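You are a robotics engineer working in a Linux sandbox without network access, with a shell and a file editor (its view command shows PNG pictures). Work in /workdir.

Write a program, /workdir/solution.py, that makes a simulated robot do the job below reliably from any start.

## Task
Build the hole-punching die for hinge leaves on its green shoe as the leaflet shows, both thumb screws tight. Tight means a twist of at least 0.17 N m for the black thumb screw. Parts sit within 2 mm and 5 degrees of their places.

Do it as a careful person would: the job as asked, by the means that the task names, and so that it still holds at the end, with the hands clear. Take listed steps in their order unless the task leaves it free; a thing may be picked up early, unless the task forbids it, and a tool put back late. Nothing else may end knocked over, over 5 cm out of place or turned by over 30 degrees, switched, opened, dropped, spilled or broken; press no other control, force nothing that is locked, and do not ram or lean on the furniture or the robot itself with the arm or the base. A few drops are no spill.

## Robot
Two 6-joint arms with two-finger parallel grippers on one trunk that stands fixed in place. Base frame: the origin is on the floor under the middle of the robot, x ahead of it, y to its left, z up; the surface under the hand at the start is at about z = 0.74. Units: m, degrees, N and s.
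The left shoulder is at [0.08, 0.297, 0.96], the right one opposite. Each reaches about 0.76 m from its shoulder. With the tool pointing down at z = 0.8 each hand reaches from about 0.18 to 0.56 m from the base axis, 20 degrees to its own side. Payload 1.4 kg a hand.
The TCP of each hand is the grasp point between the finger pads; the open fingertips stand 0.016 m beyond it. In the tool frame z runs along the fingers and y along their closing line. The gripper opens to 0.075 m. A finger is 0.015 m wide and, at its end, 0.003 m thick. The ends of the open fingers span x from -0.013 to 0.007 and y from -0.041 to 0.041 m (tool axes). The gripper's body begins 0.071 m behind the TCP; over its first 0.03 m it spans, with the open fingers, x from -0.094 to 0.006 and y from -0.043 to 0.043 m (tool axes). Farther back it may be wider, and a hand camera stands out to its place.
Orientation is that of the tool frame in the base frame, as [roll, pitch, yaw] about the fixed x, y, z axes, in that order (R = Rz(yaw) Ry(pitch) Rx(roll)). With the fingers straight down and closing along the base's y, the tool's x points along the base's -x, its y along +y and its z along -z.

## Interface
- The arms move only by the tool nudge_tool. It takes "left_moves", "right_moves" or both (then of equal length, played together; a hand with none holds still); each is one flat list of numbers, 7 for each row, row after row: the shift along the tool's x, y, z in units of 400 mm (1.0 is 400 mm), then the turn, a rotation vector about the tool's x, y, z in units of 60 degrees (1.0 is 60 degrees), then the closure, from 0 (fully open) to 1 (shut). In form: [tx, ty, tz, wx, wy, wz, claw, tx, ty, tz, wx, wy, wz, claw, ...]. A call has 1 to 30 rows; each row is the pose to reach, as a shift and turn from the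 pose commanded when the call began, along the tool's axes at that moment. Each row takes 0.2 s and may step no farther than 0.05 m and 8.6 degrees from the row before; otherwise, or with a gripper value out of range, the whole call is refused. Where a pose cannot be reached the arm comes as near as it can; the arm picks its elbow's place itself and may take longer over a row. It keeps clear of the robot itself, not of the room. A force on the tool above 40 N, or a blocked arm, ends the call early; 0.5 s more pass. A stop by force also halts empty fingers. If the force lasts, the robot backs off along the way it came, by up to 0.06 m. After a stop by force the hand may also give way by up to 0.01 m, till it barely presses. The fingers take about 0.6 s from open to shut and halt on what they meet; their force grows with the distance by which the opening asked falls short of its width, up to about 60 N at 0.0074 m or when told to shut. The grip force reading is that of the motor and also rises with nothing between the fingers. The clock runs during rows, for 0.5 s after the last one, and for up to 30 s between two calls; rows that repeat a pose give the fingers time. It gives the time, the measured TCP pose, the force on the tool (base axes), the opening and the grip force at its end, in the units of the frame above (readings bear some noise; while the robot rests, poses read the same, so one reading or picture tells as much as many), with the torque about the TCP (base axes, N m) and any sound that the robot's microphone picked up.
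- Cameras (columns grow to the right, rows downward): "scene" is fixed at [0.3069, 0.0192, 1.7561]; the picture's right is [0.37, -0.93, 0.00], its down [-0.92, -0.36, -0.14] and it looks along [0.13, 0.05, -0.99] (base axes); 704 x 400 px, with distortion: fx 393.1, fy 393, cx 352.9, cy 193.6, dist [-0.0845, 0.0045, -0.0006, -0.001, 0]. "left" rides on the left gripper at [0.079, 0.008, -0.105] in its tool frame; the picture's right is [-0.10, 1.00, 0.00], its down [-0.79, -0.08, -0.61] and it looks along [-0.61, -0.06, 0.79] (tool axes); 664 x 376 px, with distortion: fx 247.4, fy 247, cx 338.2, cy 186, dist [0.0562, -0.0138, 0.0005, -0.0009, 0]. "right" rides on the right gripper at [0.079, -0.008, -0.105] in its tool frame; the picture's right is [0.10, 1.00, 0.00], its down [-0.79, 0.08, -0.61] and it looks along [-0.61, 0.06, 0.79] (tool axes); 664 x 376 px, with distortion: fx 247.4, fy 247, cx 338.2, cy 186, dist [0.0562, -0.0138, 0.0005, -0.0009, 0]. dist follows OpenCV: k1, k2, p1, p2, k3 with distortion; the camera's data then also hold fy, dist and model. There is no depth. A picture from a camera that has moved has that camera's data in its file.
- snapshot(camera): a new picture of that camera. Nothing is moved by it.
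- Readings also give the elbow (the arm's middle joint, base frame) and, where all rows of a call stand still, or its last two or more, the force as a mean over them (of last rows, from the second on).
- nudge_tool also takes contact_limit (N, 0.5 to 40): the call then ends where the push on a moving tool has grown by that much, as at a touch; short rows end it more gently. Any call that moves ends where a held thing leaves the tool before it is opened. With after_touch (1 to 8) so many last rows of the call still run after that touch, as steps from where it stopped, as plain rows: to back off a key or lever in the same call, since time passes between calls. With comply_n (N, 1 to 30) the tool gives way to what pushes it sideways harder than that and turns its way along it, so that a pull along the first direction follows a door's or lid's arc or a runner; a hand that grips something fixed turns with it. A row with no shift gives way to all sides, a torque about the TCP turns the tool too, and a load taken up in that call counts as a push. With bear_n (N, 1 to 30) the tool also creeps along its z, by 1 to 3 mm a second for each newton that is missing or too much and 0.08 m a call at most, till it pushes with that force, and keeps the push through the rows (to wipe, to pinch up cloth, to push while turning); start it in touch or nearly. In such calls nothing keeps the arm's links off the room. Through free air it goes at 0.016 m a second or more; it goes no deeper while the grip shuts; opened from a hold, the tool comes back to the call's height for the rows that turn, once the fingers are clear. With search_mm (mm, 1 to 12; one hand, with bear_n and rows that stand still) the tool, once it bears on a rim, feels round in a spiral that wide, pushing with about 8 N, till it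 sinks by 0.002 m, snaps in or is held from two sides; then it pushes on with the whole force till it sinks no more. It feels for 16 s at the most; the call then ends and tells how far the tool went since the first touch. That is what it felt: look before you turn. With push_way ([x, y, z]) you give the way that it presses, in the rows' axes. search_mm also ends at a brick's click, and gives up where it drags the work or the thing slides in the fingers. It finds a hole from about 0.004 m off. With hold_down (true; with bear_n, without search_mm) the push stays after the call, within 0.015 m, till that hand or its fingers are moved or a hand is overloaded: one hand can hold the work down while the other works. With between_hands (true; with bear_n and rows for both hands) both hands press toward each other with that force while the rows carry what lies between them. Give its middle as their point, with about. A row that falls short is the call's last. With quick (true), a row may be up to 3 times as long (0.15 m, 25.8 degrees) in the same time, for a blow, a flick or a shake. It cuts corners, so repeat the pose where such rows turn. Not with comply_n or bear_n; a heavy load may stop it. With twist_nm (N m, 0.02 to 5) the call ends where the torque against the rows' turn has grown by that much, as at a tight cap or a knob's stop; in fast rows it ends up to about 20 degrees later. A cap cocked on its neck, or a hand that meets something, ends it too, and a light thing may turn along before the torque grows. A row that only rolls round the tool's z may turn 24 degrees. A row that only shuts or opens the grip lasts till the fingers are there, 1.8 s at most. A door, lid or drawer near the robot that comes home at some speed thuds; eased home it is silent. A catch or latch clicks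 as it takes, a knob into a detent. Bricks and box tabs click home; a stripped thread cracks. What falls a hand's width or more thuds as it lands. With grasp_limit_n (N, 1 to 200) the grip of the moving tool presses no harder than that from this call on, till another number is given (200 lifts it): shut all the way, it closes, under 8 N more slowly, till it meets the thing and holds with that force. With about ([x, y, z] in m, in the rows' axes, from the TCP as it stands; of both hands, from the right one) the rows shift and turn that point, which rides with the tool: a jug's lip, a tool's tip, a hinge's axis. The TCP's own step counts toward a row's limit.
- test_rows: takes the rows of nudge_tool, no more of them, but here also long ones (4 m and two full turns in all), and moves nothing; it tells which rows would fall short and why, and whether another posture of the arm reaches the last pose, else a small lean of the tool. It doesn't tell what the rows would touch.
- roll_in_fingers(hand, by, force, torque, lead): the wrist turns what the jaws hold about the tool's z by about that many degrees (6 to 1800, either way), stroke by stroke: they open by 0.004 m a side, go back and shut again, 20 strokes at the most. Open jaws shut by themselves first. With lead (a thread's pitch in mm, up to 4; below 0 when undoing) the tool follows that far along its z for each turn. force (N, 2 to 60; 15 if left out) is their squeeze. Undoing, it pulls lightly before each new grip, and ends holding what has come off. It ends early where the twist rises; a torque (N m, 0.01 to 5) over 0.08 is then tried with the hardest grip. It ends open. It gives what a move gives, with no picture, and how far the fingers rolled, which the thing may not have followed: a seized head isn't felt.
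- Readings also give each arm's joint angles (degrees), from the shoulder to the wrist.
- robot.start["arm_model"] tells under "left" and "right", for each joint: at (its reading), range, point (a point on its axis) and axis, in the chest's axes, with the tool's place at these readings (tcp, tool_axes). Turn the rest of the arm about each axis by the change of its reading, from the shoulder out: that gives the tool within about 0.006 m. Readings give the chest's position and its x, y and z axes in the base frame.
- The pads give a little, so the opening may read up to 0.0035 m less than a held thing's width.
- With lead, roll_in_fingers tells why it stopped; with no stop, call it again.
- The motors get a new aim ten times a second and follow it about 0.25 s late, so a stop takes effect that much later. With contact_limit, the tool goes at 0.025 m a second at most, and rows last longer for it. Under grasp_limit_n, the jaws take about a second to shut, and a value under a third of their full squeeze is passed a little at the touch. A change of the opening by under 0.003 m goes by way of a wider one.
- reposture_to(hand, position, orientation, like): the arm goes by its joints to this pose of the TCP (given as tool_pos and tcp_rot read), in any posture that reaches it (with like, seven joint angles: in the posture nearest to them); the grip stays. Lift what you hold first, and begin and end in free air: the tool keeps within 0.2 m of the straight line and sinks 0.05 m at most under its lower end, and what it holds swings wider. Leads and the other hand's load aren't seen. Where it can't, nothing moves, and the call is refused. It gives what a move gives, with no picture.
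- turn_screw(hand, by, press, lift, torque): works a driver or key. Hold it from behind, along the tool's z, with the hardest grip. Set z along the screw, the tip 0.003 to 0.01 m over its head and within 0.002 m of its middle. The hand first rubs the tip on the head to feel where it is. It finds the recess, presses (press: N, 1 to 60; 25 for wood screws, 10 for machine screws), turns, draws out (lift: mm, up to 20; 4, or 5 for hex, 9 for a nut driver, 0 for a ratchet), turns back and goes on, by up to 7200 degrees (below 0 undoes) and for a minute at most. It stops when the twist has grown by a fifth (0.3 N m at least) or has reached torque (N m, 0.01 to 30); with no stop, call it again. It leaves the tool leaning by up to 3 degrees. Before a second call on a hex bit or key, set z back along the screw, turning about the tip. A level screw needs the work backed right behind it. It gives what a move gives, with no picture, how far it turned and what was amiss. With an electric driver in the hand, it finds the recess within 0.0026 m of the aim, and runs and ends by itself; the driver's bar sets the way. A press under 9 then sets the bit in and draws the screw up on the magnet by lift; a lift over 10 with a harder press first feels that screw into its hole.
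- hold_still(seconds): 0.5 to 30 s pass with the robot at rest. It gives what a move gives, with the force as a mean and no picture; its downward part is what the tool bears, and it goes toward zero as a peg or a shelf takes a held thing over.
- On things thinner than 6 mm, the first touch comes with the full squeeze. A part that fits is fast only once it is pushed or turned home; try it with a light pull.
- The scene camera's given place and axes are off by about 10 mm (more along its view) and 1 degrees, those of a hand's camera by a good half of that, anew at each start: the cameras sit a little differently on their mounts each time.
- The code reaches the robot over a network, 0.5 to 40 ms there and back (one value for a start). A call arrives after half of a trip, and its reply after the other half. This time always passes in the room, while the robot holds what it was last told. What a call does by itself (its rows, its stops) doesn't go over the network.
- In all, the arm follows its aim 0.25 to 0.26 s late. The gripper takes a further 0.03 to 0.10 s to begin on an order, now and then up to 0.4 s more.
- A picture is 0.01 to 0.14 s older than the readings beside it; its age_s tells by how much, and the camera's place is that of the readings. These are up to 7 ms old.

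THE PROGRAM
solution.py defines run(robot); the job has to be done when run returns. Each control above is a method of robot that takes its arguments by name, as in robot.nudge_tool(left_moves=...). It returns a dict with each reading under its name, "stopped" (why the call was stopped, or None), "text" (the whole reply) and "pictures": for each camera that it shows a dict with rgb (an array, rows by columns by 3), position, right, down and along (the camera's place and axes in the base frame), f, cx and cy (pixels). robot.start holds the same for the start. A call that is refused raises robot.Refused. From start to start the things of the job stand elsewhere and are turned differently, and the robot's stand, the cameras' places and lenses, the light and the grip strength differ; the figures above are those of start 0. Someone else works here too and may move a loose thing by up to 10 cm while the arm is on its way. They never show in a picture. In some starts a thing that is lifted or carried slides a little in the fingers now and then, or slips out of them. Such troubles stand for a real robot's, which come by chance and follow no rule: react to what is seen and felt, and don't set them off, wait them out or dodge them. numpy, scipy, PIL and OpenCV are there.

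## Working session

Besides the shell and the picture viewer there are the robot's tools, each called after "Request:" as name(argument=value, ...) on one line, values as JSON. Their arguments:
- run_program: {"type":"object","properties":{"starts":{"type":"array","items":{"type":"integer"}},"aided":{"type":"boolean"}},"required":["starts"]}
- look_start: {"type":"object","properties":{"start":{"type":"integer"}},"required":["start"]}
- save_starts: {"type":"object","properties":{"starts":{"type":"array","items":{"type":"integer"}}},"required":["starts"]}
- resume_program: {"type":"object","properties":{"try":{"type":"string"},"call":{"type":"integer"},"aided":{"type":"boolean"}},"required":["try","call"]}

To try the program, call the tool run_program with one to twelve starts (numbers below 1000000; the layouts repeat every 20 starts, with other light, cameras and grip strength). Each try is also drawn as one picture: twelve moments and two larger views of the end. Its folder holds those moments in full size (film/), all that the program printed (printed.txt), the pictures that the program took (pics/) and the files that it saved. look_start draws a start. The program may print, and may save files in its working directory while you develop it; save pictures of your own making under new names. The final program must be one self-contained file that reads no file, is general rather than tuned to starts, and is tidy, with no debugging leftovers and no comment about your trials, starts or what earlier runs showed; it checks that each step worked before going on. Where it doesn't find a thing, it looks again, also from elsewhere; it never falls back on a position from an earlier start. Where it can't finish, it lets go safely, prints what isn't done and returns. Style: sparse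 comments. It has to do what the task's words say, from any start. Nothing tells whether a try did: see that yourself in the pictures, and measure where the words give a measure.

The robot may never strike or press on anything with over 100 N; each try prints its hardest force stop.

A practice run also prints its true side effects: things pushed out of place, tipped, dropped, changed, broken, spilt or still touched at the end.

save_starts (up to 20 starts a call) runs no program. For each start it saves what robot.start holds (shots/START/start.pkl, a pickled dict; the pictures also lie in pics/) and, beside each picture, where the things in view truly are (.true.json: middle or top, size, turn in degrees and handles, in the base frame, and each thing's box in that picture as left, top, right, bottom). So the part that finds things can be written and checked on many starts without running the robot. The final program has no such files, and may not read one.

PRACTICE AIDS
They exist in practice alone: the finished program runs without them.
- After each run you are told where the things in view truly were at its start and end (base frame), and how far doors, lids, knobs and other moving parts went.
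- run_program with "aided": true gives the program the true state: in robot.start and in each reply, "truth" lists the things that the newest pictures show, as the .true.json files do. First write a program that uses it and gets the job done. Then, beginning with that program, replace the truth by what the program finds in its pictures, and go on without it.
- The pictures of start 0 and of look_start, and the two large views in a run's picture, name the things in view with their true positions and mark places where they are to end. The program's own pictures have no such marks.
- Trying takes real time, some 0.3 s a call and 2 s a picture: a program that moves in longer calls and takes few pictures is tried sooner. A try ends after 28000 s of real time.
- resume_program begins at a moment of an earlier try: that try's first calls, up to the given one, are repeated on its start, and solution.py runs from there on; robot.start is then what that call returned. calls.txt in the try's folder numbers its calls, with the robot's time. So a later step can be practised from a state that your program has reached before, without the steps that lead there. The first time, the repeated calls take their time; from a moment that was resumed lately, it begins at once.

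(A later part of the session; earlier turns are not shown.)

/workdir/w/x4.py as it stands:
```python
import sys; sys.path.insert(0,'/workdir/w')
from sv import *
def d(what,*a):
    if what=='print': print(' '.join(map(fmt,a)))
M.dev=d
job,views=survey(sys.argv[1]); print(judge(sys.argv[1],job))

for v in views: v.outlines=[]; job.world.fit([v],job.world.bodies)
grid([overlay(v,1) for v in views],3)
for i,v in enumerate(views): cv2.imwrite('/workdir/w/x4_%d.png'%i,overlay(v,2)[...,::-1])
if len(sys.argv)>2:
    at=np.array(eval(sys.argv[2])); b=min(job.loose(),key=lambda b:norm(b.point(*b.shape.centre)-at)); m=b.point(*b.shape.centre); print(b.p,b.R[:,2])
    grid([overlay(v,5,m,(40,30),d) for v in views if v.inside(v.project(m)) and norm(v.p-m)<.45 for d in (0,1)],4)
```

```bash
cd /workdir; cat src/b_see.py
```

```text
# ---------------------------------------------------------------- pictures

class View:
    """A picture of a hand camera, with the state of its arm."""

    def __init__(self, picture, arm):
        self.rgb, self.arm, self.state = picture['rgb'], arm, arm.state
        self.focal = np.array([picture['f'], picture['fy']])
        self.centre = np.array([picture['cx'], picture['cy']])
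        self.dist = np.array(picture['dist'], float)
        self.size = np.array(self.rgb.shape[1::-1])
        self.cache, self.shares = {}, {}
        self.locate()

    def locate(self):
        self.p, self.R, self.A = self.arm.camera(self.state)
        self.fingers = self.arm.solids(self.state, False)
        p, R, _ = self.arm.tool(self.state)
        self.gripper_row = self.project(p + R @ [.008, 0, -.062])[1]

    def project(self, X):
        return self.pixel((X - self.p) @ self.R)

    def pixel(self, C):
        z = np.maximum(C[..., 2], 1e-3)
        x, y = C[..., 0] / z, C[..., 1] / z
        r = np.minimum(x * x + y * y, 3)
        k1, k2, p1, p2, k3 = self.dist.tolist()
        (fx, fy), (cx, cy) = self.focal.tolist(), self.centre.tolist()
        return np.stack([(x * k + 2 * p1 * x * y + p2 * (r + 2 * x * x)) * fx + cx,
                         (y * k + p1 * (r + 2 * y * y) + 2 * p2 * x * y) * fy + cy], -1)

    def rays(self, uv):
        K = np.array([[self.focal[0], 0, self.centre[0]], [0, self.focal[1], self.centre[1]], [0, 0, 1]])
        xy = cv2.undistortPoints(np.array(uv, float).reshape(-1, 1, 2), K, self.dist).reshape(-1, 2)
        return np.c_[xy, np.ones(len(xy))] @ self.R.T

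    def on_plane(self, uv, z):
        rays = self.rays(uv)
        return self.p + rays * ((z - self.p[2]) / np.minimum(rays[:, 2], -1e-3))[:, None]

    def inside(self, uv):
        u, v = uv[..., 0], uv[..., 1]
        behind_gripper = (v > self.gripper_row) & (abs(u - self.centre[0]) < 270)
        return (u > 4) & (v > 4) & (u < self.size[0] - 5) & (v < self.size[1] - 5) & ~behind_gripper

    @property
    def image(self):
        """Brightness and two colour differences, on a scale on which shade and light count alike."""
        if 'image' not in self.cache:
            log = cv2.LUT(self.rgb, (np.log(np.arange(256) + 24.) * 100).astype(np.float32))
            self.cache['image'] = cv2.transform(log, np.array([[.3, .4, .3], [.9, -.9, 0], [.4, .4, -.8]]))
        return self.cache['image']

    def edge_field(self, blur):
        """The direction of the edges (as a doubled angle), with their strength levelled."""
        if blur not in self.cache:
            smooth = cv2.GaussianBlur(self.image, (0, 0), .8)
            gx, gy = (cv2.Sobel(smooth, -1, *d, scale=1 / 8) for d in ((1, 0), (0, 1)))
            xx, yy, xy = (cv2.transform(a * b, np.ones((1, 3))) for a, b in ((gx, gx), (gy, gy), (gx, gy)))
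            level = np.sqrt(xx + yy + 1e-6) * (np.sqrt(xx + yy) + 5)
            self.cache[blur] = cv2.GaussianBlur(cv2.merge([(xx - yy) / level, 2 * xy / level]), (0, 0), blur)
        return self.cache[blur]

    def agreement(self, uv, normal, blur):
        """How well the picture bears out edges at uv (any leading shape) with these normals."""
        field = sample(self.edge_field(blur), uv)
        nx, ny = normal[..., 0], normal[..., 1]
        return field[..., 0] * (nx * nx - ny * ny) + field[..., 1] * 2 * nx * ny

    def nearest_edge(self, uv, normal, radius, darker):
        """Offset along the normal and strength of the likeliest edge; darker tells which side must be darker."""
        k = np.arange(-2 * radius - 2, 2 * radius + 3) * .5
        line = uv[:, None] + normal[:, None] * k[:, None]
        along = (normal[:, ::-1] * [.8, -.8])[:, None]
        profile = sample(self.image, line) / 2 + (sample(self.image, line + along) + sample(self.image, line - along)) / 4
        slope, k = profile[:, 2:] - profile[:, :-2], k[2:-2]
        g = np.where(darker[:, None] * slope[..., 0] <= 0, norm(slope, axis=2), 0)
        peaks = (g[:, 1:-1] >= g[:, :-2]) & (g[:, 1:-1] > g[:, 2:])
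        score = np.sqrt(g[:, 1:-1]) * peaks * np.exp(-(k / radius) ** 2)
        i, j = np.arange(len(uv)), score.argmax(1)
        a, b, c = g[i, j], g[i, j + 1], g[i, j + 2]
        return k[j] + .25 * np.clip((a - c) / np.minimum(a - 2 * b + c, -1e-6), -1, 1), b * (score[i, j] > 0)


def sample(image, uv):
    flat = uv.astype(np.float32).reshape(-1, 2)
    rows = np.pad(flat, ((0, 256 - len(flat) % 256), (0, 0))).reshape(-1, 256, 2)
    values = cv2.remap(image, rows, None, cv2.INTER_LINEAR, borderMode=cv2.BORDER_REPLICATE)
    return values.reshape(rows.size // 2, -1)[:len(flat)].reshape(*uv.shape[:-1], values.size * 2 // rows.size)


class Outline:
    """The edges of one body that a view should show, and how they shift with a twist of the body."""

    def __init__(self, view, body, pose, lines, is_hole):
        self.view, self.body = view, body
        self.origin, R, A = pose
        self.A = A - lever(self.origin - view.p) @ view.A
        self.X, self.step = lines[:, :3] @ R.T + self.origin, lines[:, 3:] @ R.T
        self.outward = cross(self.step, R[:, 2]) * is_hole[:, None]
        self.keep(view.inside(view.project(self.X)) & ((self.X - view.p) @ view.R[:, 2] > .02))

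    def keep(self, chosen):
        self.X, self.step, self.outward = self.X[chosen], self.step[chosen], self.outward[chosen]

    def prepare(self):
        view, X = self.view, self.X
        self.uv = view.project(X)
        slope = np.stack([view.project(X + e * 1e-5) - self.uv for e in EYE], -1) / 1e-5
        along = np.einsum('nij,nj->ni', slope, self.step)
        self.weight = np.minimum(norm(along, axis=1) / 3, 1)
        self.normal = unit(along)[:, ::-1] * [-1, 1]
        self.darker = -np.sign(np.einsum('ni,nij,nj->n', self.normal, slope, self.outward))
        self.shift = np.concatenate([slope, cross((X - self.origin)[:, None], slope)], -1)
        self.J = np.einsum('ni,nij->nj', self.normal, self.shift)

    def moved(self, twist):
        return self.view.project((self.X - self.origin) @ rot(twist[3:]).T + self.origin + twist[:3])

    def match(self, twist, radius):
        """Normal equations for the twist from the edges near the moved outline; sets the share that fits."""
        offset, strength = self.view.nearest_edge(self.moved(twist), self.normal, radius, self.darker)
        trust = strength ** 2 / (strength ** 2 + 7 ** 2)
        self.fit = np.average(trust * np.exp(-(offset / .9) ** 2), weights=self.weight)
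        w = self.weight * trust / (1 + (offset / (.25 * radius)) ** 2) / (.25 * radius) ** 2
        return (self.J.T * w) @ self.J, self.J.T @ (w * (offset + self.J @ twist))


def root_of(covariance):
    values, vectors = np.linalg.eigh(covariance)
    return vectors * np.sqrt(values.clip(0))


def rough_twists(outlines, S, random):
    """Searches the uncertain directions for the twists that lay the outlines on the pictures' edges."""
    root = root_of(S)
    shift = np.concatenate([o.shift @ root[6 * i:6 * i + 6] for i, o in enumerate(outlines)])
    uv, normal, weight = (np.concatenate([getattr(o, name) for o in outlines]) for name in ('uv', 'normal', 'weight'))
    source = np.concatenate([np.full(len(o.X), id(o.view)) for o in outlines])
    thin = max(1, len(uv) // 220)
    shift, uv, normal, weight, source = (x[::thin] for x in (shift, uv, normal, weight, source))
    flat = shift.reshape(-1, len(S))
    values, vectors = np.linalg.eigh(flat.T @ flat / len(uv))
    wide = values > .8 ** 2
    if not wide.any():
        return np.zeros(len(S))
    pixels, basis = np.sqrt(values[wide]), vectors[:, wide]
    modes = (flat @ basis).T.astype(np.float32)
    best = np.zeros((1, len(pixels)))
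    widest = float(pixels.max())
    stages = [(np.inf, 3, int(np.clip(8 * widest ** 2, 100, 2500)))] if widest > 2.5 else []
    stages += [(6, 3, 400)] * (widest > 6) + [(3, 3, 300)] * (widest > 6) + [(2, 1.2, 250), (1, 1.2, 150)]
    for spread, blur, count in stages:
        steps = random.normal(size=(count, len(pixels))) * np.minimum(1.2, spread / pixels)
        trials = np.vstack([best, best[random.integers(len(best), size=count)] + steps])
        at = uv + (trials.astype(np.float32) @ modes).reshape(len(trials), -1, 2)
        score = -.25 * (trials ** 2).sum(1)
        for view in dict.fromkeys(o.view for o in outlines):
            k = source == id(view)
            score += view.agreement(at[:, k], normal[k], blur) @ weight[k] * thin if k.any() else 0
        best = trials[np.argsort(-score)[:12 if spread > 3 else 4]]
    return root @ basis @ best[0]


# ---------------------------------------------------------------- estimate

class Body:
    """A thing with its pose: in the room, or in the tool frame of the arm that holds it."""

    def __init__(self, world, kind, p, R, covariance):
        self.world, self.kind, self.shape = world, kind, SHAPES[kind]
        self.p, self.R = np.array(p, float), R
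        self.holder = None
        self.seat = None
        self.tight = False
        self.misses = 0
        self.slot = world.add_states(covariance)

    def pose(self):
        A = np.zeros((6, len(self.world.P)))
        if self.holder is None:
            A[:, self.slot] = np.eye(6)
            return self.p, self.R, A
        p, R, tool = self.holder.tool()
        A[:, self.slot] = twice(R)
        return p + R @ self.p, R @ self.R, A + lever(R @ self.p) @ tool

    def point(self, x=0., y=0., z=0.):
        p, R, _ = self.pose()
        return p + R @ [x, y, z]

    def correct(self, change):
        self.p, self.R = self.p + change[self.slot][:3], rot(change[self.slot][3:]) @ self.R

    def loosen(self, shift, turn):
        """Adds uncertainty, in mm and degrees: in the room's axes, or in the tool's and about the pads."""
        A = lever(self.p - PADS) if self.holder else np.eye(6)
        self.world.P[self.slot, self.slot] += A @ spread_of(shift, turn) @ A.T

    def tie(self, base, point, shift, turn):
        """Takes in that the body sits square on a point of another, within so many mm and degrees."""
        (p, R, A), (bp, bR, bA) = self.pose(), base.pose()
        error = np.r_[bp + bR @ point - p, swing(R[:, 2], bR[:, 2]) if self.shape.round else rotvec(bR @ R.T)]
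        self.world.observe(A - lever(p - bp) @ bA, error, np.sqrt(np.diag(spread_of(shift, turn))))

    def rest_at(self, height, angle):
        """Takes in that the middle of a round body lies at this height, and that its axis leans by this angle."""
        p, R, A = self.pose()
        r, axis = R @ self.shape.centre, R[:, 2]
        error = np.r_[height - (p + r)[2], swing(axis, yawed(bearing(axis)) @ turned(1, angle)[:, 2])]
        fixed = EYE[:2] if angle % 180 == 0 else unit(cross(UP, axis))[None]
        self.world.observe(np.vstack([lever(r)[2] @ A, fixed @ A[3:]]), np.r_[error[0], fixed @ error[1:]],
                           [.3 * MM] + [.3 * DEG] * len(fixed))

    def centre_in_hand(self):
        """Takes in that the closing fingers have centred the body, and squared it unless it lay far askew."""
        self.loosen([.5, 3, .4], [8, 1, 8])
        axes = self.R.T[2:] if self.shape.round else self.R.T[1:]
        r = axes.T @ axes @ (PADS - self.p)
        A = np.zeros((len(axes) + 1, len(self.world.P)))
        A[0, self.slot], A[1:, self.slot] = lever(r)[1], np.c_[0 * axes, cross(axes, EYE[1])]
        wedged = max(norm(axes[:, 1]) - 4 * DEG, 0) * (not self.shape.round)
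        self.world.observe(A, -np.r_[(self.p + r)[1], axes[:, 1]], [.15 * MM + .005 * wedged] + [.3 * DEG + .6 * wedged] * len(axes))

    def pass_to(self, holder):
        p, R, A = self.pose()
        if holder is not None:
            tp, tR, tool = holder.tool()
            p, R, A = tR.T @ (p - tp), tR.T @ R, twice(tR.T) @ (A - lever(p - tp) @ tool)
        self.p, self.R, self.holder = p, R, holder
        self.world.redefine(self.slot, A)


def spread_of(shift, turn):
    return np.diag(np.r_[np.ones(3) * shift * MM, np.ones(3) * turn * DEG] ** 2)


class World:
    def __init__(self):
        self.P = np.zeros((0, 0))
        self.arms, self.bodies, self.doubts = [], [], []
        self.random = np.random.default_rng(0)

    def add_states(self, covariance):
        slot = slice(len(self.P), len(self.P) + len(covariance))
        self.P = np.pad(self.P, (0, len(covariance)))
        self.P[slot, slot] = covariance
        return slot

    def add(self, kind, p, R, shift, turn):
        self.bodies.append(Body(self, kind, p, R, spread_of(shift, turn)))
        return self.bodies[-1]

    def doubt(self, body):
        """Forgets a body; it takes more to believe in one at this place again."""
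        self.bodies.remove(body)
        self.doubts.append((body.kind, body.p))

    def doubted(self, kind, p):
        return sum(k == kind and norm(p - q) < .012 for k, q in self.doubts)

    def all(self, kind):
        return [b for b in self.bodies if b.kind == kind]

    def lying(self, but=None):
        """The bodies that no hand holds."""
        return [b for b in self.bodies if not b.holder and b is not but]

    def redefine(self, slot, A):
        self.P[slot] = A @ self.P
        self.P[:, slot] = self.P @ A.T

    def correct(self, change):
        for thing in self.arms + self.bodies:
            thing.correct(change)

    def observe(self, A, error, sigma):
        """Takes in that A times the change of the state is error, give or take sigma."""
        PA = self.P @ A.T
        gain = PA @ np.linalg.inv(A @ PA + np.diag(np.ones(len(A)) * np.square(sigma)))
        self.correct(gain @ error)
        self.P -= gain @ PA.T
        self.P = (self.P + self.P.T) / 2

    def outlines(self, view, bodies):
        view.locate()
        poses = {b: b.pose() for b in self.bodies}
        found = []
        for body in bodies:
            p, R, _ = poses[body]
            if norm(p - view.p) < (.45 if body.shape.round else .7):
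                found.append(Outline(view, body, poses[body], *body.shape.edges((view.p - p) @ R)))
        found = [o for o in found if len(o.X) >= 8]
        if not found:
            return []
        X = np.vstack([o.X for o in found])
        owner = np.concatenate([np.full(len(o.X), id(o.body)) for o in found])
        seen = np.ones(len(X), bool)
        for body, (p, R, _) in poses.items():
            near = seen & (norm(cross(unit(X - view.p), p + R @ body.shape.centre - view.p), axis=1) < body.shape.reach + MM)
            for chosen, margin in ((near & (owner == id(body)), -.2 * MM), (near & (owner != id(body)), .6 * MM * body.shape.round - .1 * MM)):
                for solid in body.shape.solids if chosen.any() else ():
                    seen[chosen] &= ~solid.hides((view.p - p) @ R, (X[chosen] - p) @ R, margin)
        for arm in self.arms:
            for solid, p, R in arm.solids(view.state if arm is view.arm else None, arm is not view.arm):
                seen &= ~solid.hides((view.p - p) @ R, (X - p) @ R, MM)
        for o in found:
            o.keep(seen[owner == id(o.body)])
        found = [o for o in found if len(o.X) >= 8]
        for o in found:
            o.prepare()
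        return [o for o in found if o.weight.sum() > 4]

    def align(self, outlines):
        """The twists that fit the outlines to their picture, with what the filter needs to take them in."""
        A = np.vstack([o.A for o in outlines])
        PA = self.P @ A.T
        S = A @ PA
        blocks = [slice(6 * i, 6 * i + 6) for i in range(len(outlines))]
        for o, k in zip(outlines, blocks):
            S[k, k] += spread_of(.6 * norm(o.origin - o.view.p), .03)
        own = np.array([np.sqrt(np.trace(o.shift.mean(0) @ S[k, k] @ o.shift.mean(0).T)) for o, k in zip(outlines, blocks)])
        twists = rough_twists(outlines, S, self.random) if own.max() > 1.5 else np.zeros(len(S))
        for radius in (4, 3, 2, 2) if own.max() > 1.5 else (3, 2, 2):
            H, b = np.zeros_like(S), np.zeros(len(S))
            for o, k in zip(outlines, blocks):
                Hk, bk = o.match(twists[k], radius)
                if radius > 2 or o.fit > .2:
                    H[k, k], b[k] = Hk, bk
            M = np.linalg.inv(np.eye(len(S)) + H @ S)
            twists = S @ M @ b
        for o, k in zip(outlines, blocks):
            o.twist = twists[k]
        return PA @ M @ b, PA @ M @ H @ PA.T

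    def fit(self, views, bodies):
        """Corrects the estimate by some pictures. Each then tells for these bodies the share of their edges that it shows."""
        for last in (False, False, True):
            outlines = [o for view in views for o in self.outlines(view, bodies)]
            if not outlines:
                return
            change, learnt = self.align(outlines)
            self.correct(change)
            if last or max(abs(o.shift @ o.twist).max() for o in outlines) < 6:
                break
        self.P -= (learnt + learnt.T) / 2
        for o in outlines:
            o.view.locate()
            o.view.shares[o.body] = o.fit
            o.view.outlines = [x for x in getattr(o.view, 'outlines', []) if x.body is not o.body] + [o]  # DEV
```

```bash
cd /workdir; cat src/d_find.py
```

```text
# ---------------------------------------------------------------- finding things

# The two colour differences of each kind, and how far they stray.
COLOURS = {'shoe': (-33, 6, 12), 'rack': (8, 19, 12), 'tray': (8, 19, 12), 'leaflet': (-4, 0, 12), 'bush': (13, 50, 20),
           'spring': (62, 32, 25), 'top plate': (-30, -52, 20), 'die plate': (-7, -8, 8), 'punch plate': (-4, 0, 9),
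           'screw': (-6, -7, 9), 'punch': (-4, 0, 15), 'dowel': (0, 6, 20), 'pillar': (0, 6, 20)}
FIXTURES = {'shoe': SHOE_TOP, 'rack': SHOE_TOP, 'tray': .758, 'leaflet': TABLE}
SPOTS = {'shoe': corners((-25, 25), (-60, 60), (0,)), 'rack': corners((-40, 25), (-60, 50), (0,)),
         'tray': corners((-100, 0, 100), (-85, 85), (-12,)), 'leaflet': corners((5,), (-30, 0, 30), (9.4,))}
RACK_DEPTH = .014
TABLE_EDGE = .17


def holes_for(shape):
    """Where the foot of a part stands in each hole of the rack that takes it."""
    return [np.array([x * MM, y * MM, -RACK_DEPTH]) for x, y, r in RACK_HOLES if 0 < r * MM - shape.shaft < 1.1 * MM and shape.height > .03]


def colour_match(kind, pixels):
    red, yellow, spread = COLOURS[kind]
    bright = pixels[..., 0] > 490 if kind == 'leaflet' else 1
    return bright * np.exp(-((pixels[..., 1] - red) ** 2 + (pixels[..., 2] - yellow) ** 2) / (2 * spread ** 2))


def colour_spots(kind):
    shape = SHAPES[kind]
    if kind in SPOTS:
        return SPOTS[kind] * MM
    if shape.round:
        return np.outer([.3, .55, .8], UP) * shape.height
    return corners((-.3, .3), (-.35, 0, .35), (1,)) * [shape.width, shape.length, shape.height]


class Search:
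    """Looks for things in several views at once, leaving out what the known things explain."""

    def __init__(self, world, views, middle=(.5, 0), half=(.32, .6)):
        self.world, self.views = world, views
        self.middle, self.half = np.array(middle[:2]), np.array(half)
        self.refresh()

    def refresh(self):
        self.fields, self.masks = {}, {}
        placed = self.world.lying()
        self.relief = Relief([b for b in placed if not b.shape.round])
        for view in self.views:
            mask = view.inside(np.indices(view.size[::-1])[::-1].transpose(1, 2, 0)).astype(np.uint8)
            known = [(s, *b.pose()[:2]) for b in placed if b.kind not in FIXTURES for s in b.shape.solids]
            for solid, p, R in view.fingers + known:
                C = (solid.points @ R.T + p - view.p) @ view.R
                if C[:, 2].min() > .01:
                    hull = cv2.convexHull(view.pixel(C).round().astype(np.int32))
                    cv2.fillConvexPoly(mask, hull, 0)
                    cv2.polylines(mask, [hull], True, 0, 3)
            for body in placed:
                if body.kind in FIXTURES:
                    lines = body.shape.lines
                    ends = (lines[:, None, :3] + lines[:, None, 3:] * [[-.5], [.5]]) @ body.R.T + body.p
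                    ends = ends[((ends - view.p) @ view.R[:, 2] > .03).all(1)]
                    cv2.polylines(mask, list(view.project(ends).round().astype(np.int32)), False, 0, 2)
            self.masks[view] = mask.astype(np.float32)

    def field(self, view, blur):
        if (view, blur) not in self.fields:
            mask = self.masks[view][..., None]
            edges = cv2.GaussianBlur(view.edge_field(.6) * mask, (0, 0), blur) * np.hypot(blur, 1)
            self.fields[view, blur] = np.dstack([edges, mask])
        return self.fields[view, blur]

    def worth(self, view, P, size):
        """How much a view tells about things of this size at P."""
        C = (P - view.p) @ view.R
        distance = norm(C, axis=-1)
        near = (abs(view.pixel(C) - view.centre) < view.size / 2 + (250 * size / distance)[..., None]).all(-1)
        return np.minimum((.25 + size) / distance, 1.3) ** 2 * (near & (C[..., 2] > .03) & (distance < .56 + size))

    def colour(self, kind, P, R):
        spots = P[:, None] + colour_spots(kind) @ R.transpose(0, 2, 1)
        total, weight = np.zeros(len(P)), np.full(len(P), .1)
        for view in self.views:
            w = self.worth(view, P, SHAPES[kind].reach)
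            k = np.flatnonzero(w)
            uv = view.project(spots[k])
            seen = sample(self.masks[view], uv)[..., 0] * w[k, None]
            total[k] += (seen * colour_match(kind, sample(view.image, uv))).mean(1)
            weight[k] += seen.mean(1)
        return total / weight

    def edges(self, kind, P, R, blur):
        """How well the views bear out the outline at each of these poses."""
        shape = SHAPES[kind]
        total, weight = np.zeros(len(P)), np.full(len(P), min(.7, .15 * len(self.views)))
        floor = np.minimum(self.relief.height(P), P[:, 2] + RACK_DEPTH + 3 * MM) if shape.round else None
        for view in self.views:
            w = self.worth(view, P, shape.reach)
            k = np.flatnonzero(w)
            if not len(k):
                continue
            lines, shown, spin = shape.sketch(apply(R[k].transpose(0, 2, 1), view.p - P[k]))
            to_camera = (view.R.T @ R[k] @ yawed(spin / DEG)).transpose(0, 2, 1).astype(np.float32)
            C = lines[..., :3] @ to_camera + ((P[k] - view.p) @ view.R).astype(np.float32)[:, None]
            step = lines[..., 3:] @ to_camera
            if shape.round:
                shown = lines[..., 2] * R[k, 2, 2, None] > (floor[k] - P[k, 2] - 2 * MM)[:, None] - 9 * (R[k, 2, 2, None] < .95)
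            tx, ty = (step[..., i] - C[..., i] / np.maximum(C[..., 2], .01) * step[..., 2] for i in (0, 1))
            length = np.hypot(tx, ty) + 1e-9
            field = sample(self.field(view, blur), view.pixel(C))
            seen = field[..., 2] * shown * (C[..., 2] > .02) * length
            scale = w[k] / ((length * shown).sum(1) + 1e-9)
            total[k] += scale * (seen * (field[..., 0] * (ty * ty - tx * tx) - field[..., 1] * 2 * tx * ty) / length ** 2).sum(1)
            weight[k] += scale * seen.sum(1)
        return total / weight

    def score(self, kind, P, R, blur):
        """Edges and colour together. A lying part does not count where its edges run on to both sides."""
        edges, shape = self.edges(kind, P, R, blur), SHAPES[kind]
        if shape.round and (abs(R[:, 2, 2]) < .5).any():
            ahead = R[..., 2] * [1, 1, 0] * shape.height * (abs(R[:, 2, 2, None]) < .5)
            beyond = np.minimum(self.edges(kind, P + ahead, R, blur), self.edges(kind, P - ahead, R, blur))
            edges -= np.maximum(beyond, 0) * ahead.any(1)
        return edges * (.4 + .6 * np.minimum(1.5 * self.colour(kind, P, R), 1))

    def grid(self, step):
        x, y = (np.arange(m - h, m + h, step) for m, h in zip(self.middle, self.half))
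        x = x[x > TABLE_EDGE]
        P = np.stack(np.broadcast_arrays(x[:, None], y, 0), -1).reshape(-1, 3)
        P[:, 2] = self.relief.height(P)
        return P

    def cluttered(self, step, count, heights):
        """The places on the table and the flat things over which most unexplained edges show."""
        P = self.grid(step)
        for leaflet in self.world.all('leaflet'):
            P = P[leaflet.shape.solids[0].distance((P - leaflet.p) @ leaflet.R) > 4 * MM]
        total, weight = np.zeros(len(P)), np.full(len(P), .2)
        for view in self.views:
            mask = self.masks[view]
            clutter = cv2.GaussianBlur(norm(view.edge_field(.6), axis=2) * mask, (0, 0), 4)
            w = self.worth(view, P, .02)
            k = np.flatnonzero(w)
            found = sample(np.dstack([np.sqrt(clutter), mask]), view.project(P[k, None] + np.outer(heights, UP)))
            total[k] += w[k] * found.prod(2).mean(1)
            weight[k] += w[k] * found[..., 1].mean(1)
        return P[np.argsort(-total / weight)[:count]]

    def climb(self, kind, P, R, shift, turn, blurs):
        """Improves poses by trial, shifting them and turning them about their middles. Returns them as finds, best first."""
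        random, centre, count = self.world.random, SHAPES[kind].centre, 40
        for i, blur in enumerate(blurs):
            noise = random.normal(size=(len(P), count, 6)) * .7 ** i * (random.random((len(P), count, 6)) < .6)
            noise[:, 0] = 0
            turns = Rotation.from_rotvec((noise[..., 3:] * turn * DEG).reshape(-1, 3)).as_matrix()
            Rs = R.repeat(count, 0) @ turns
            Ps = ((P + R @ centre)[:, None] + noise[..., :3] * shift * MM).reshape(-1, 3) - Rs @ centre
            scores = self.edges(kind, Ps, Rs, blur).reshape(-1, count)
            best = scores.argmax(1) + count * np.arange(len(P))
            P, R = Ps[best], Rs[best]
        return sorted(zip(self.score(kind, P, R, 1), [kind] * len(P), P, R), key=lambda found: -found[0])

    def best(self, kind, P, R, shift, turn, blurs, count, likeness=.2):
        """The few best poses, after improving those that stand out among the given ones."""
        if len(P):
            colour = self.colour(kind, P, R)
            P, R = P[colour > likeness], R[colour > likeness]
        if not len(P):
            return []
        scores = np.concatenate([self.score(kind, P[i:i + 4000], R[i:i + 4000], blurs[0]) for i in range(0, len(P), 4000)])
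        middles, chosen = P + R @ SHAPES[kind].centre, []
        while len(chosen) < count and scores.max() > .03:
            chosen.append(scores.argmax())
            scores[norm(middles - middles[chosen[-1]], axis=1) < .014] = 0
        return self.climb(kind, P[chosen], R[chosen], shift, turn, blurs) if chosen else []

    def fixture(self, kind, yaws):
        P, R = self.grid(10 * MM) * [1, 1, 0] + FIXTURES[kind] * UP, yawed(np.mean(yaws))
        P = P[self.relief.height(P[:, None] + colour_spots(kind) @ R.T).max(1) < TABLE + MM]
        P = P[self.colour(kind, P, np.tile(R, (len(P), 1, 1))) > (.3 if len(yaws) > 1 else 0)]
        P, R = P.repeat(len(yaws), 0), np.tile(yawed(yaws), (len(P), 1, 1))
        return self.best(kind, P, R, [5, 8, 0], [0, 0, 2], (4, 4, 4, 2, 2, 2, 1, 1), 8, .05)

    def resting(self, kind, places, turns):
        """Poses with each of the turns and the middle over each of the places."""
        return (places[:, None] + SHAPES[kind].resting(turns)).reshape(-1, 3), np.tile(turns, (len(places), 1, 1))

    def plate(self, kind, everywhere):
        places = self.grid(8 * MM)
        places[:, 2] = self.relief.height(places, .04)
        places = places[places[:, 2] < .8]
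        if not everywhere:
            places = places[abs(places[:, 2] - FIXTURES['tray']) < 2 * MM]
        places = places[self.colour(kind, *self.resting(kind, places, EYE[None])) > .1]
        turns = yawed(np.arange(0, 180, 7.5) if everywhere else np.arange(-15, 16, 5))
        free = everywhere * np.array([4, 7])
        return self.best(kind, *self.resting(kind, places, turns), [4, 4, 4 * everywhere], [*free, 3],
                         (4, 4, 4, 2, 2, 2, 2, 1, 1, 1), 8)

    def standing(self, kind, places):
        return self.best(kind, *self.resting(kind, places, EYE[None]), [1.5, 1.5, .5], [3, 3, 0], (2, 2, 1, 1, 1), 12)

    def in_rack(self, kind):
        P = np.array([rack.point(*hole) for rack in self.world.all('rack') for hole in holes_for(SHAPES[kind])])
        P = P[(abs(P[:, :2] - self.middle) < self.half).all(1)]
        return self.best(kind, P, np.tile(EYE, (len(P), 1, 1)), [.7, .7, 0], [2, 2, 0], (2, 1, 1), 9)

    def fallen(self, kind, places):
        shape = SHAPES[kind]
        turns = yawed(np.arange(0, 180 if shape.even else 360, 15)) @ turned(1, shape.lying)
        turns = turns if shape.even else np.vstack([turns, turned(1, [180])])
        return self.best(kind, *self.resting(kind, places, turns), [2.5, 2.5, 1], [7, 2.5, 0], (3, 3, 2, 2, 2, 1, 1, 1), 12)

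    def rethink(self, kind, p, R):
        """The best of the poses that are easily taken for one another: a plate rolled, a lying part slid or reversed."""
        centre, blurs = SHAPES[kind].centre, (2, 2, 2, 1, 1, 1)
        if not SHAPES[kind].round:
            turns = R @ turned(1, np.arange(-28, 29, 7))
            return self.climb(kind, p + (R - turns) @ centre, turns, 2, [1.5, 4, 1], blurs)[0]
        if abs(R[2, 2]) > .5:
            return self.score(kind, p[None], R[None], 1)[0], kind, p, R
        turns, slides = (yawed([0, 180]) @ R).repeat(9, 0), np.outer(np.tile(np.arange(-12, 13, 3), 2) * MM, R[:, 2] * [1, 1, 0])
        return self.climb(kind, p + (R - turns) @ centre + slides, turns, [1, 1, .8], [3, 2, 0], blurs)[0]

    def adopt(self, found, wanted, least):
        """Takes the best finds into the world while their kind is wanted and nothing else explains them."""
        handicap = lambda kind, p, R: .06 * (self.world.doubted(kind, p) + (R[2, 2] < .5))
        for score, kind, p, R in sorted(found, key=lambda f: handicap(*f[1:]) - f[0]):
            if score > least and kind in wanted and self.is_free(kind, p, R):
                score, _, p, R = self.rethink(kind, p, R)
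                if score > least + handicap(kind, p, R):
                    self.world.add(kind, p, R, 2, 2 if SHAPES[kind].round else 1).score = score
                    wanted.remove(kind)
                    self.refresh()

    def is_free(self, kind, p, R):
        middle = p + R @ SHAPES[kind].centre
        return all(solid.distance((middle - b.pose()[0]) @ b.pose()[1]) > 4 * MM
                   for b in self.world.bodies if b.kind not in FIXTURES for solid in b.shape.solids)

    def parts(self, wanted):
        """Finds what it can of the wanted kinds, and strikes those from the list."""
        for everywhere in (False, True):
            for kind in [k for k in wanted if not SHAPES[k].round and (everywhere or k != 'top plate')]:
                self.adopt(self.plate(kind, everywhere), wanted, .4)
        self.adopt([f for k in sorted({'pillar', 'dowel'} & set(wanted)) for f in self.in_rack(k)], wanted, .12)
        for least in (.42, .3, .2):
            kinds = sorted({k for k in wanted if SHAPES[k].round})
            places = self.cluttered(3 * MM, 9000, (.008, .018, .036))
            found = [f for k in kinds for f in self.standing(k, places)]
            if least < .4 or len(wanted) < 4:
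                places = self.cluttered(5 * MM, 800, (.006,))
                found += [f for k in kinds for f in self.fallen(k, places)]
            self.adopt(found, wanted, least)
```

```bash
cd /workdir; cat src/e_plan.py
```

```text
# ---------------------------------------------------------------- planning

def finger_points():
    """Points on the back of one finger, in its own frame."""
    points = []
    for z in (16, 12, 7, 1, -6, -14, -23, -33, -45, -58, -71):
        back, thick = np.interp(z, (-71, -10.5, 16), (-84, -30, -7)), np.interp(z, (-71, -10.5, 16), (33, 7.8, 2.8))
        points += [(x, thick, z) for x in np.linspace(back, 6, int((6 - back) / 9) + 2)] + [(back, 0, z), (6, 0, z)]
    return np.array(points) * MM


FINGER_POINTS = finger_points()
HAND_POINTS = MM * np.vstack([corners(np.linspace(-94, 8, 8), np.linspace(-45, 45, 7), (-70,)),
                              corners((-94, 8), np.linspace(-48, 48, 7), (-88, -106, -125, -150)),
                              corners((-60, -26), (-48, 48), (-100, -150)), corners((20, 35, 50), (-14, 14), (-103,)),
                              corners((66, 83, 100), (-24, -8, 8, 24), (-95, -126)),
                              corners((-85, -44, 0, 35), (-35, 0, 35), (-175, -215))])
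ARM_SPHERES = np.array([(0, 0, 0), (-10, 0, -45), (0, 0, -90), (-70, 0, -90), (85, 0, -115), (0, 0, -166), (-44, 0, -166)]) * MM
ARM_RADII = np.array([20, 40, 50, 50, 30, 45, 40, 40, 40, 40, 40]) * MM
ARM_GAP = .04
NO_WAY = 1e3


def both_fingers(opening):
    """Points on the fingers at one opening, or at each of several."""
    points = FINGER_POINTS + np.multiply.outer(opening, EYE[1] / 2)[..., None, :]
    return np.concatenate([points, points * [1, -1, 1]], -2)


def placed(points, p, R):
    return points.astype(np.float32) @ R.swapaxes(-1, -2).astype(np.float32) + p[..., None, :].astype(np.float32)


def depth_in(relief, X, margin):
    """How far each set of points must rise to clear the things by this margin."""
    return (relief.height(X, margin) - X[..., 2]).max(-1)


def spheres(side, q, p, R):
    """Centres of spheres that cover hand, wrist and forearm."""
    hand = placed(ARM_SPHERES, p, R)
    out = yawed(-side * q[..., 0])[..., 0]
    upper, last = (np.sin(a * DEG)[..., None] * out + np.cos(a * DEG)[..., None] * UP for a in (q[..., 1], q[..., 1:4].sum(-1)))
    elbow, wrist = np.array([.06, .3 * side, .96]) + .02 * out + .264 * upper, hand[..., -1, :] - .074 * last
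    return np.concatenate([hand] + [(wrist + (elbow - wrist) * t)[..., None, :] for t in (0, .25, .5, .75)], -2)


def spheres_along(arm, path):
    poses = [forward(arm.side, q)[:2] for q in path]
    return spheres(arm.side, np.array(path), np.array([p for p, _ in poses]), np.array([R for _, R in poses]))


def gap_between(many, others):
    """For each pose of one arm, the least gap to any of the poses of the other."""
    radii = np.tile(ARM_RADII, len(others))
    return (norm(many[:, :, None] - others.reshape(-1, 3), axis=-1) - ARM_RADII[:, None] - radii).min((1, 2))


def trunk_room(centres):
    """Roughly how far wrist and camera stay from the trunk."""
    wrist, camera = centres[..., 6, :], centres[..., 4, :]
    return np.minimum(np.hypot(wrist[..., 0] - .12, np.maximum(wrist[..., 2] - .97, 0) * .6) - .125,
                      np.hypot(camera[..., 0] - .09, np.maximum(.88 - camera[..., 2], 0)) - .06)


def posture_cost(arm, p, R, lift, least_room=4):
    """How awkward tool poses are for an arm, which must also rise by lift."""
    q = arm.angles(p, R)
    room = np.minimum(joint_room(q), joint_room(arm.angles(p + lift * UP, R)))
    q = np.nan_to_num(q)
    trunk = trunk_room(spheres(arm.side, q, p, R))
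    tilt = lean(-R[..., 2])
    cost = (tilt / 35) ** 2 * (1 + (R[..., 2, 0] > 0)) + (q[..., 5] / 90) ** 2 + (np.maximum(16 - room, 0) / 6) ** 2
    cost += (np.maximum(58 - q[..., 2], 0) / 14) ** 2
    cost += np.maximum(.015 - trunk, 0) * 100 + np.maximum(-arm.side * p[..., 1], 0) * 5
    return np.where((room > least_room) & (trunk > -.03), cost, NO_WAY)


def pad_cover(points, p, R):
    """For each tool pose, how many of the points lie between the pads."""
    x, _, z = np.moveaxis((points - p[:, None]).astype(np.float32) @ R.astype(np.float32) / MM, -1, 0)
    inset = np.minimum(np.minimum(6 - x, 16 - z), (x + 7 + .87 * (16 - z)) * .75)
    return (np.clip(inset / 2 + .5, 0, 1) * (z > -12)).sum(1)


class Grasps:
    """Ways to hold a part: tool poses in its frame, each of which may be spun about its z."""

    def __init__(self, p, R, cost, spins, given=False):
        self.p, self.R, self.cost, self.spins, self.given = p, R, cost, yawed(spins), given

    @classmethod
    def of_round(cls, shape):
        tilt, depth, tip = (a.ravel() for a in np.meshgrid(np.arange(-135, 136, 7.5), (-6, -4, -2, 0, 2, 5, 8, 12), range(3)))
        R = tool_axes(0, tilt)
        p = np.outer(shape.height - depth * MM, UP) - apply(R, np.array([(-1, 0, 8), (-4.5, 0, 13.5), (3.5, 0, 13.5)])[tip] * MM)
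        widest = shape.pieces[(shape.pieces[:, ::2] == shape.radius).all(1)][0]
        contact = pad_cover(np.outer(np.arange(widest[1], widest[3], .5 * MM), UP), p, R) / 2
        good = contact > 4.2
        return cls(p[good], R[good], (12 / contact[good]) ** 2, np.arange(0, 360, 10))

    @classmethod
    def of_plate(cls, shape):
        """Across the width; askew or rolled ones serve to fetch a plate from the edge of the reach."""
        tilt, rise, roll, askew = (a.ravel() for a in np.meshgrid(np.arange(-45, 53, 7.5), (-1, 2, 4, 6), (-12, -6, 0, 6, 12),
                                                                  (-28, -14, 0, 14, 28)))
        R = turned(1, roll) @ tool_axes(90 + askew, tilt)
        p = (np.outer(rise, UP) - apply(R, np.c_[6.5 * np.sign(tilt) - .5, 0 * tilt, 0 * tilt + 16])) * MM
        contact = np.min([pad_cover(corners((x,), np.arange(-50, 50, 2) * MM, np.arange(1, shape.height / MM, 2) * MM), p, R)
                          for x in (-shape.width / 2, shape.width / 2)], 0) / 4
        good, along = contact > 3, np.array([-45, -30, -18, -8, 0, 8, 18, 30, 45])
        cost = (12 / contact[good]) ** 2 + abs(roll[good]) / 2 + abs(askew[good]) / 3
        p = p[good] + np.outer(along, EYE[1])[:, None] * MM
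        return cls(np.vstack(p), np.tile(R[good], (len(along), 1, 1)), np.hstack(cost + (along[:, None] / 9) ** 2), [0, 180])

    @classmethod
    def in_hand(cls, body):
        return cls((-body.p @ body.R)[None], body.R.T[None], np.zeros(1), np.arange(0, 360, 5 if body.shape.round else 180), True)

    def at(self, p, R):
        """Tool poses for every grasp and spin."""
        turn = (R @ self.spins)[None]
        return p + apply(turn, self.p[:, None]), turn @ self.R[:, None]


class Station:
    """A pose at which a part is taken or left, with the cost of each way of holding it there."""

    def __init__(self, body, p, R, lift, taking, guided=False):
        self.world, self.shape, self.p, self.R = body.world, body.shape, p, R
        self.lift, self.taking, self.guided = lift, taking, guided
        others = self.world.lying(but=body)
        middle = p + R @ body.shape.centre
        self.near = Relief(others, middle, (.13, .17), MM)
        self.far = Relief(others, middle, (.3, .3), 3 * MM)
        for solid in body.shape.solids:
            self.far.add(solid, p, R)
        self.gaps = (7 * MM, 3 * MM) if taking else (4 * MM, 2 * MM)

    def slant(self, R):
        """The angle between the fingers' closing line and the width of a plate."""
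        return np.arccos(abs(R[..., 1] @ self.R[:, 0]).clip(.5, 1)) * (not self.shape.round)

    def crowding(self, p, R):
        """The cost of nearness to other things, and the opening that the fingers should have."""
        X = placed(HAND_POINTS, p, R)
        room = -depth_in(self.far, X, 6 * MM)
        cost = np.where(room > 2 * MM, np.maximum(.015 - room, 0) * 150 + (depth_in(self.far, X, 15 * MM) > 0), NO_WAY)
        width = self.shape.width / np.cos(self.slant(R)) + .022 * np.tan(self.slant(R))
        best, openings = np.full(len(p), NO_WAY), width + 2 * self.gaps[0]
        for gap, extra in zip(self.gaps, (0, 1.5)):
            k = np.flatnonzero((cost < NO_WAY) & (best > extra))
            X = placed(both_fingers(width[k] + 2 * gap), p[k], R[k])
            room = -depth_in(self.near, X, MM)
            own = np.where(room > .4 * MM, extra + np.maximum(2 * MM - room, 0) * 500, NO_WAY)
            own += sum(weight * (depth_in(self.near, X, margin * MM) > 0) for margin, weight in ((2, 2), (4, 1), (8, .4)))
            openings[k] = np.where(own < best[k], width[k] + 2 * gap, openings[k])
            best[k] = np.minimum(best[k], own)
        return cost + best, openings

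    def opening(self, p, R):
        return self.crowding(p[None], R[None])[1][0]

    def costs(self, grasps, wanted=True):
        """Cost by arm, grasp and spin. More is put up with for a grasp that is already made."""
        p, R = grasps.at(self.p + UP * (3 * MM if grasps.given else 0 if self.taking else MM), self.R)
        total = np.full((2, *p.shape[:2]), NO_WAY)
        fit = abs(R[..., 2, 1]) < .3 if self.shape.round else self.slant(R) < (5 if self.guided else 90) * DEG
        usable = fit & np.reshape(wanted, (-1, 1)) & (R[..., 2, 2] < -.35) & (p[..., 2] > TABLE)
        p, R = p[usable], R[usable]
        posture = np.array([posture_cost(arm, p, R, self.lift, 1 if grasps.given else 4) for arm in self.world.arms])
        reached = posture.min(0) < NO_WAY
        posture[:, reached] += self.crowding(p[reached], R[reached])[0] + (R[reached, 2, 1] / .15) ** 2 * self.shape.round
        total[:, usable] = np.minimum(posture, NO_WAY)
        return total


def outer_points(arm):
    opening = max(arm.state.opening, (1 - arm.claw) * FULL_OPENING)
    points = [HAND_POINTS, both_fingers(opening)]
    if arm.held:
        shape = arm.held.shape
        points.append(np.vstack([shape.points, shape.lines[:, :3]]) @ arm.held.R.T + arm.held.p)
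    return np.vstack(points)


def raised(arm, relief, p, R):
    """The lowest point above p, within reach, from which the hand and its load are free to move."""
    rise = depth_in(relief, placed(outer_points(arm), p, R), 15 * MM) + 12 * MM
    rises = np.linspace(np.clip(rise, 0, .2), 0, 12)
    reached = joint_room(arm.angles(p + np.outer(rises, UP), np.tile(R, (12, 1, 1)))) > 2
    return p + UP * rises[reached.argmax()] * reached.any()


def between(corners_of_path, step=5.):
    path = []
    for a, b in zip(corners_of_path, corners_of_path[1:]):
        count = int(abs(b - a).max() / step) + 1
        path += [a + (b - a) * (k + 1) / count for k in range(count)]
    return path


def crossing(arm, relief, start, goal):
    """Joint readings that lead over the things from one raised pose to another."""
    points, best = outer_points(arm), None
    lower = min(start[0][2], goal[0][2])
    for rise in (0, .025, .05, .08, .12, .17):
        for back in (0, .7) if rise else (0,):
            ends = []
            for p, R in (start, goal):
                up = max(lower + rise - p[2], 0)
                ends += [(p, R), (p + up * (UP - back * unit((p - arm.shoulder) * [1, 1, 0])), R)]
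            if min(joint_room(arm.angles(*pose)) for pose in ends[1::2]) < 2 and rise:
                continue
            turns = [arm.joints_for(*ends[k]).q for k in (0, 1, 3, 2)]
            samples = between(turns, 1.5)
            p, R = (np.array(x) for x in zip(*(arm.tool(State(q, arm.state.lag, 0, arm.weight()))[:2] for q in samples)))
            depth = depth_in(relief, placed(points, p, R), 12 * MM) + 9 * MM
            trunk = trunk_room(spheres(arm.side, np.array(samples), p, R))
            cost = np.maximum(depth, 0).sum() * 10 + np.maximum(min(trunk[0], trunk[-1], 0) - trunk, 0).sum()
            if best is None or cost < best[0]:
                best = cost, between(turns[:2]) + between(turns[1:3], 6.5) + between(turns[2:]), depth.max()
            if cost == 0:
                return best[1]
    if best[2] > 8 * MM:
        raise Trouble('there is no free way')
    return best[1]


def in_sight(world, eye, targets, hands, ignore=()):
    """The share of the target points that nothing hides."""
    seen = np.ones(len(targets), bool)
    solids = [(solid, *b.pose()[:2]) for b in world.bodies if b not in ignore for solid in b.shape.solids]
    for solid, p, R in solids + hands:
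        seen &= ~solid.hides((eye - p) @ R, (targets - p) @ R, -.3 * MM)
    return seen.mean()


def vantages(arm, relief, target, best_elevation, best_distance):
    """Tool poses from which the arm's camera sees a point past its fingers, with their costs."""
    heading, elevation, distance, aside, above = (a.ravel() for a in np.meshgrid(
        np.arange(-120, 121, 15), (25, 35, 45, 55, 70), (.15, .19, .24, .3, .36), (-35, 0, 35), (14, 27)))
    R = tool_axes(heading + aside, 52.4 + above - elevation)
    eyes = target - distance[:, None] * (yawed(heading) @ turned(1, elevation))[..., 0]
    p = eyes - R @ arm.mount[0]
    cost = posture_cost(arm, p, R, 0) * .3 + abs(distance - best_distance) * 20 + abs(aside) / 100
    cost += ((elevation - best_elevation) / 25) ** 2
    C = apply((R @ arm.mount[1]).swapaxes(1, 2), target - eyes)
    k = np.flatnonzero((cost < 100) & (abs(C[:, 1] / C[:, 2]) < .6))
    k = k[depth_in(relief, placed(outer_points(arm), p[k], R[k]), 24 * MM) < -.02]
    centres = spheres(arm.side, arm.angles(p[k], R[k]), p[k], R[k])
    free = trunk_room(centres) > .01
    return p[k][free], R[k][free], eyes[k][free], cost[k][free], centres[free]
```

```bash
cd /workdir; cat lib/ed.py; grep -n "\.image\|edge_field\|sample(\|\.masks" src/*.py lib/dbg.py w/sv.py w/x4.py | cut -c1-170
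```

```text
import re
def sub(f,a,b,n=1):
    f='/workdir/src/'+f; s=open(f).read(); assert s.count(a)>=1,(f,a); assert n==0 or s.count(a)==1,('many',a); open(f,'w').write(s.replace(a,b))
def redef(f,name,text,cls=None):
    """replace the def/class `name` (method if cls given) by text; text='' deletes"""
    f='/workdir/src/'+f; L=open(f).read().split('\n'); ind='    ' if cls else ''
    start=next(i for i,l in enumerate(L) if re.match(r'class %s\b'%cls,l)) if cls else 0
    i=next(i for i in range(start,len(L)) if re.match(ind+r'(def|class) %s\b'%name,L[i]))
    j=i+1
    while j<len(L) and (not L[j].strip() or L[j].startswith(ind+' ')): j+=1
    k=j
    while not L[k-1].strip(): k-=1
    new=text.strip('\n').split('\n') if text else []
    open(f,'w').write('\n'.join(L[:i]+new+(L[k:] if text else L[j:])))
src/b_see.py:58:    def edge_field(self, blur):
src/b_see.py:61:            smooth = cv2.GaussianBlur(self.image, (0, 0), .8)
src/b_see.py:70:        field = sample(self.edge_field(blur), uv)
src/b_see.py:79:        profile = sample(self.image, line) / 2 + (sample(self.image, line + along) + sample(self.image, line - along)) / 4
src/b_see.py:89:def sample(image, uv):
src/d_find.py:45:        self.fields, self.masks = {}, {}
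src/d_find.py:63:            self.masks[view] = mask.astype(np.float32)
src/d_find.py:67:            mask = self.masks[view][..., None]
src/d_find.py:68:            edges = cv2.GaussianBlur(view.edge_field(.6) * mask, (0, 0), blur) * np.hypot(blur, 1)
src/d_find.py:86:            seen = sample(self.masks[view], uv)[..., 0] * w[k, None]
src/d_find.py:87:            total[k] += (seen * colour_match(kind, sample(view.image, uv))).mean(1)
src/d_find.py:109:            field = sample(self.field(view, blur), view.pixel(C))
src/d_find.py:139:            mask = self.masks[view]
src/d_find.py:140:            clutter = cv2.GaussianBlur(norm(view.edge_field(.6), axis=2) * mask, (0, 0), 4)
src/d_find.py:143:            found = sample(np.dstack([np.sqrt(clutter), mask]), view.project(P[k, None] + np.outer(heights, UP)))
src/f_job.py:215:        return sorted(views, key=lambda view: -colour_match('shoe', view.image[:int(view.gripper_row):4, ::4]).sum())
w/sv.py:36:    views=sorted(views, key=lambda view: -colour_match('shoe', view.image[:int(view.gripper_row):4, ::4]).sum())
```

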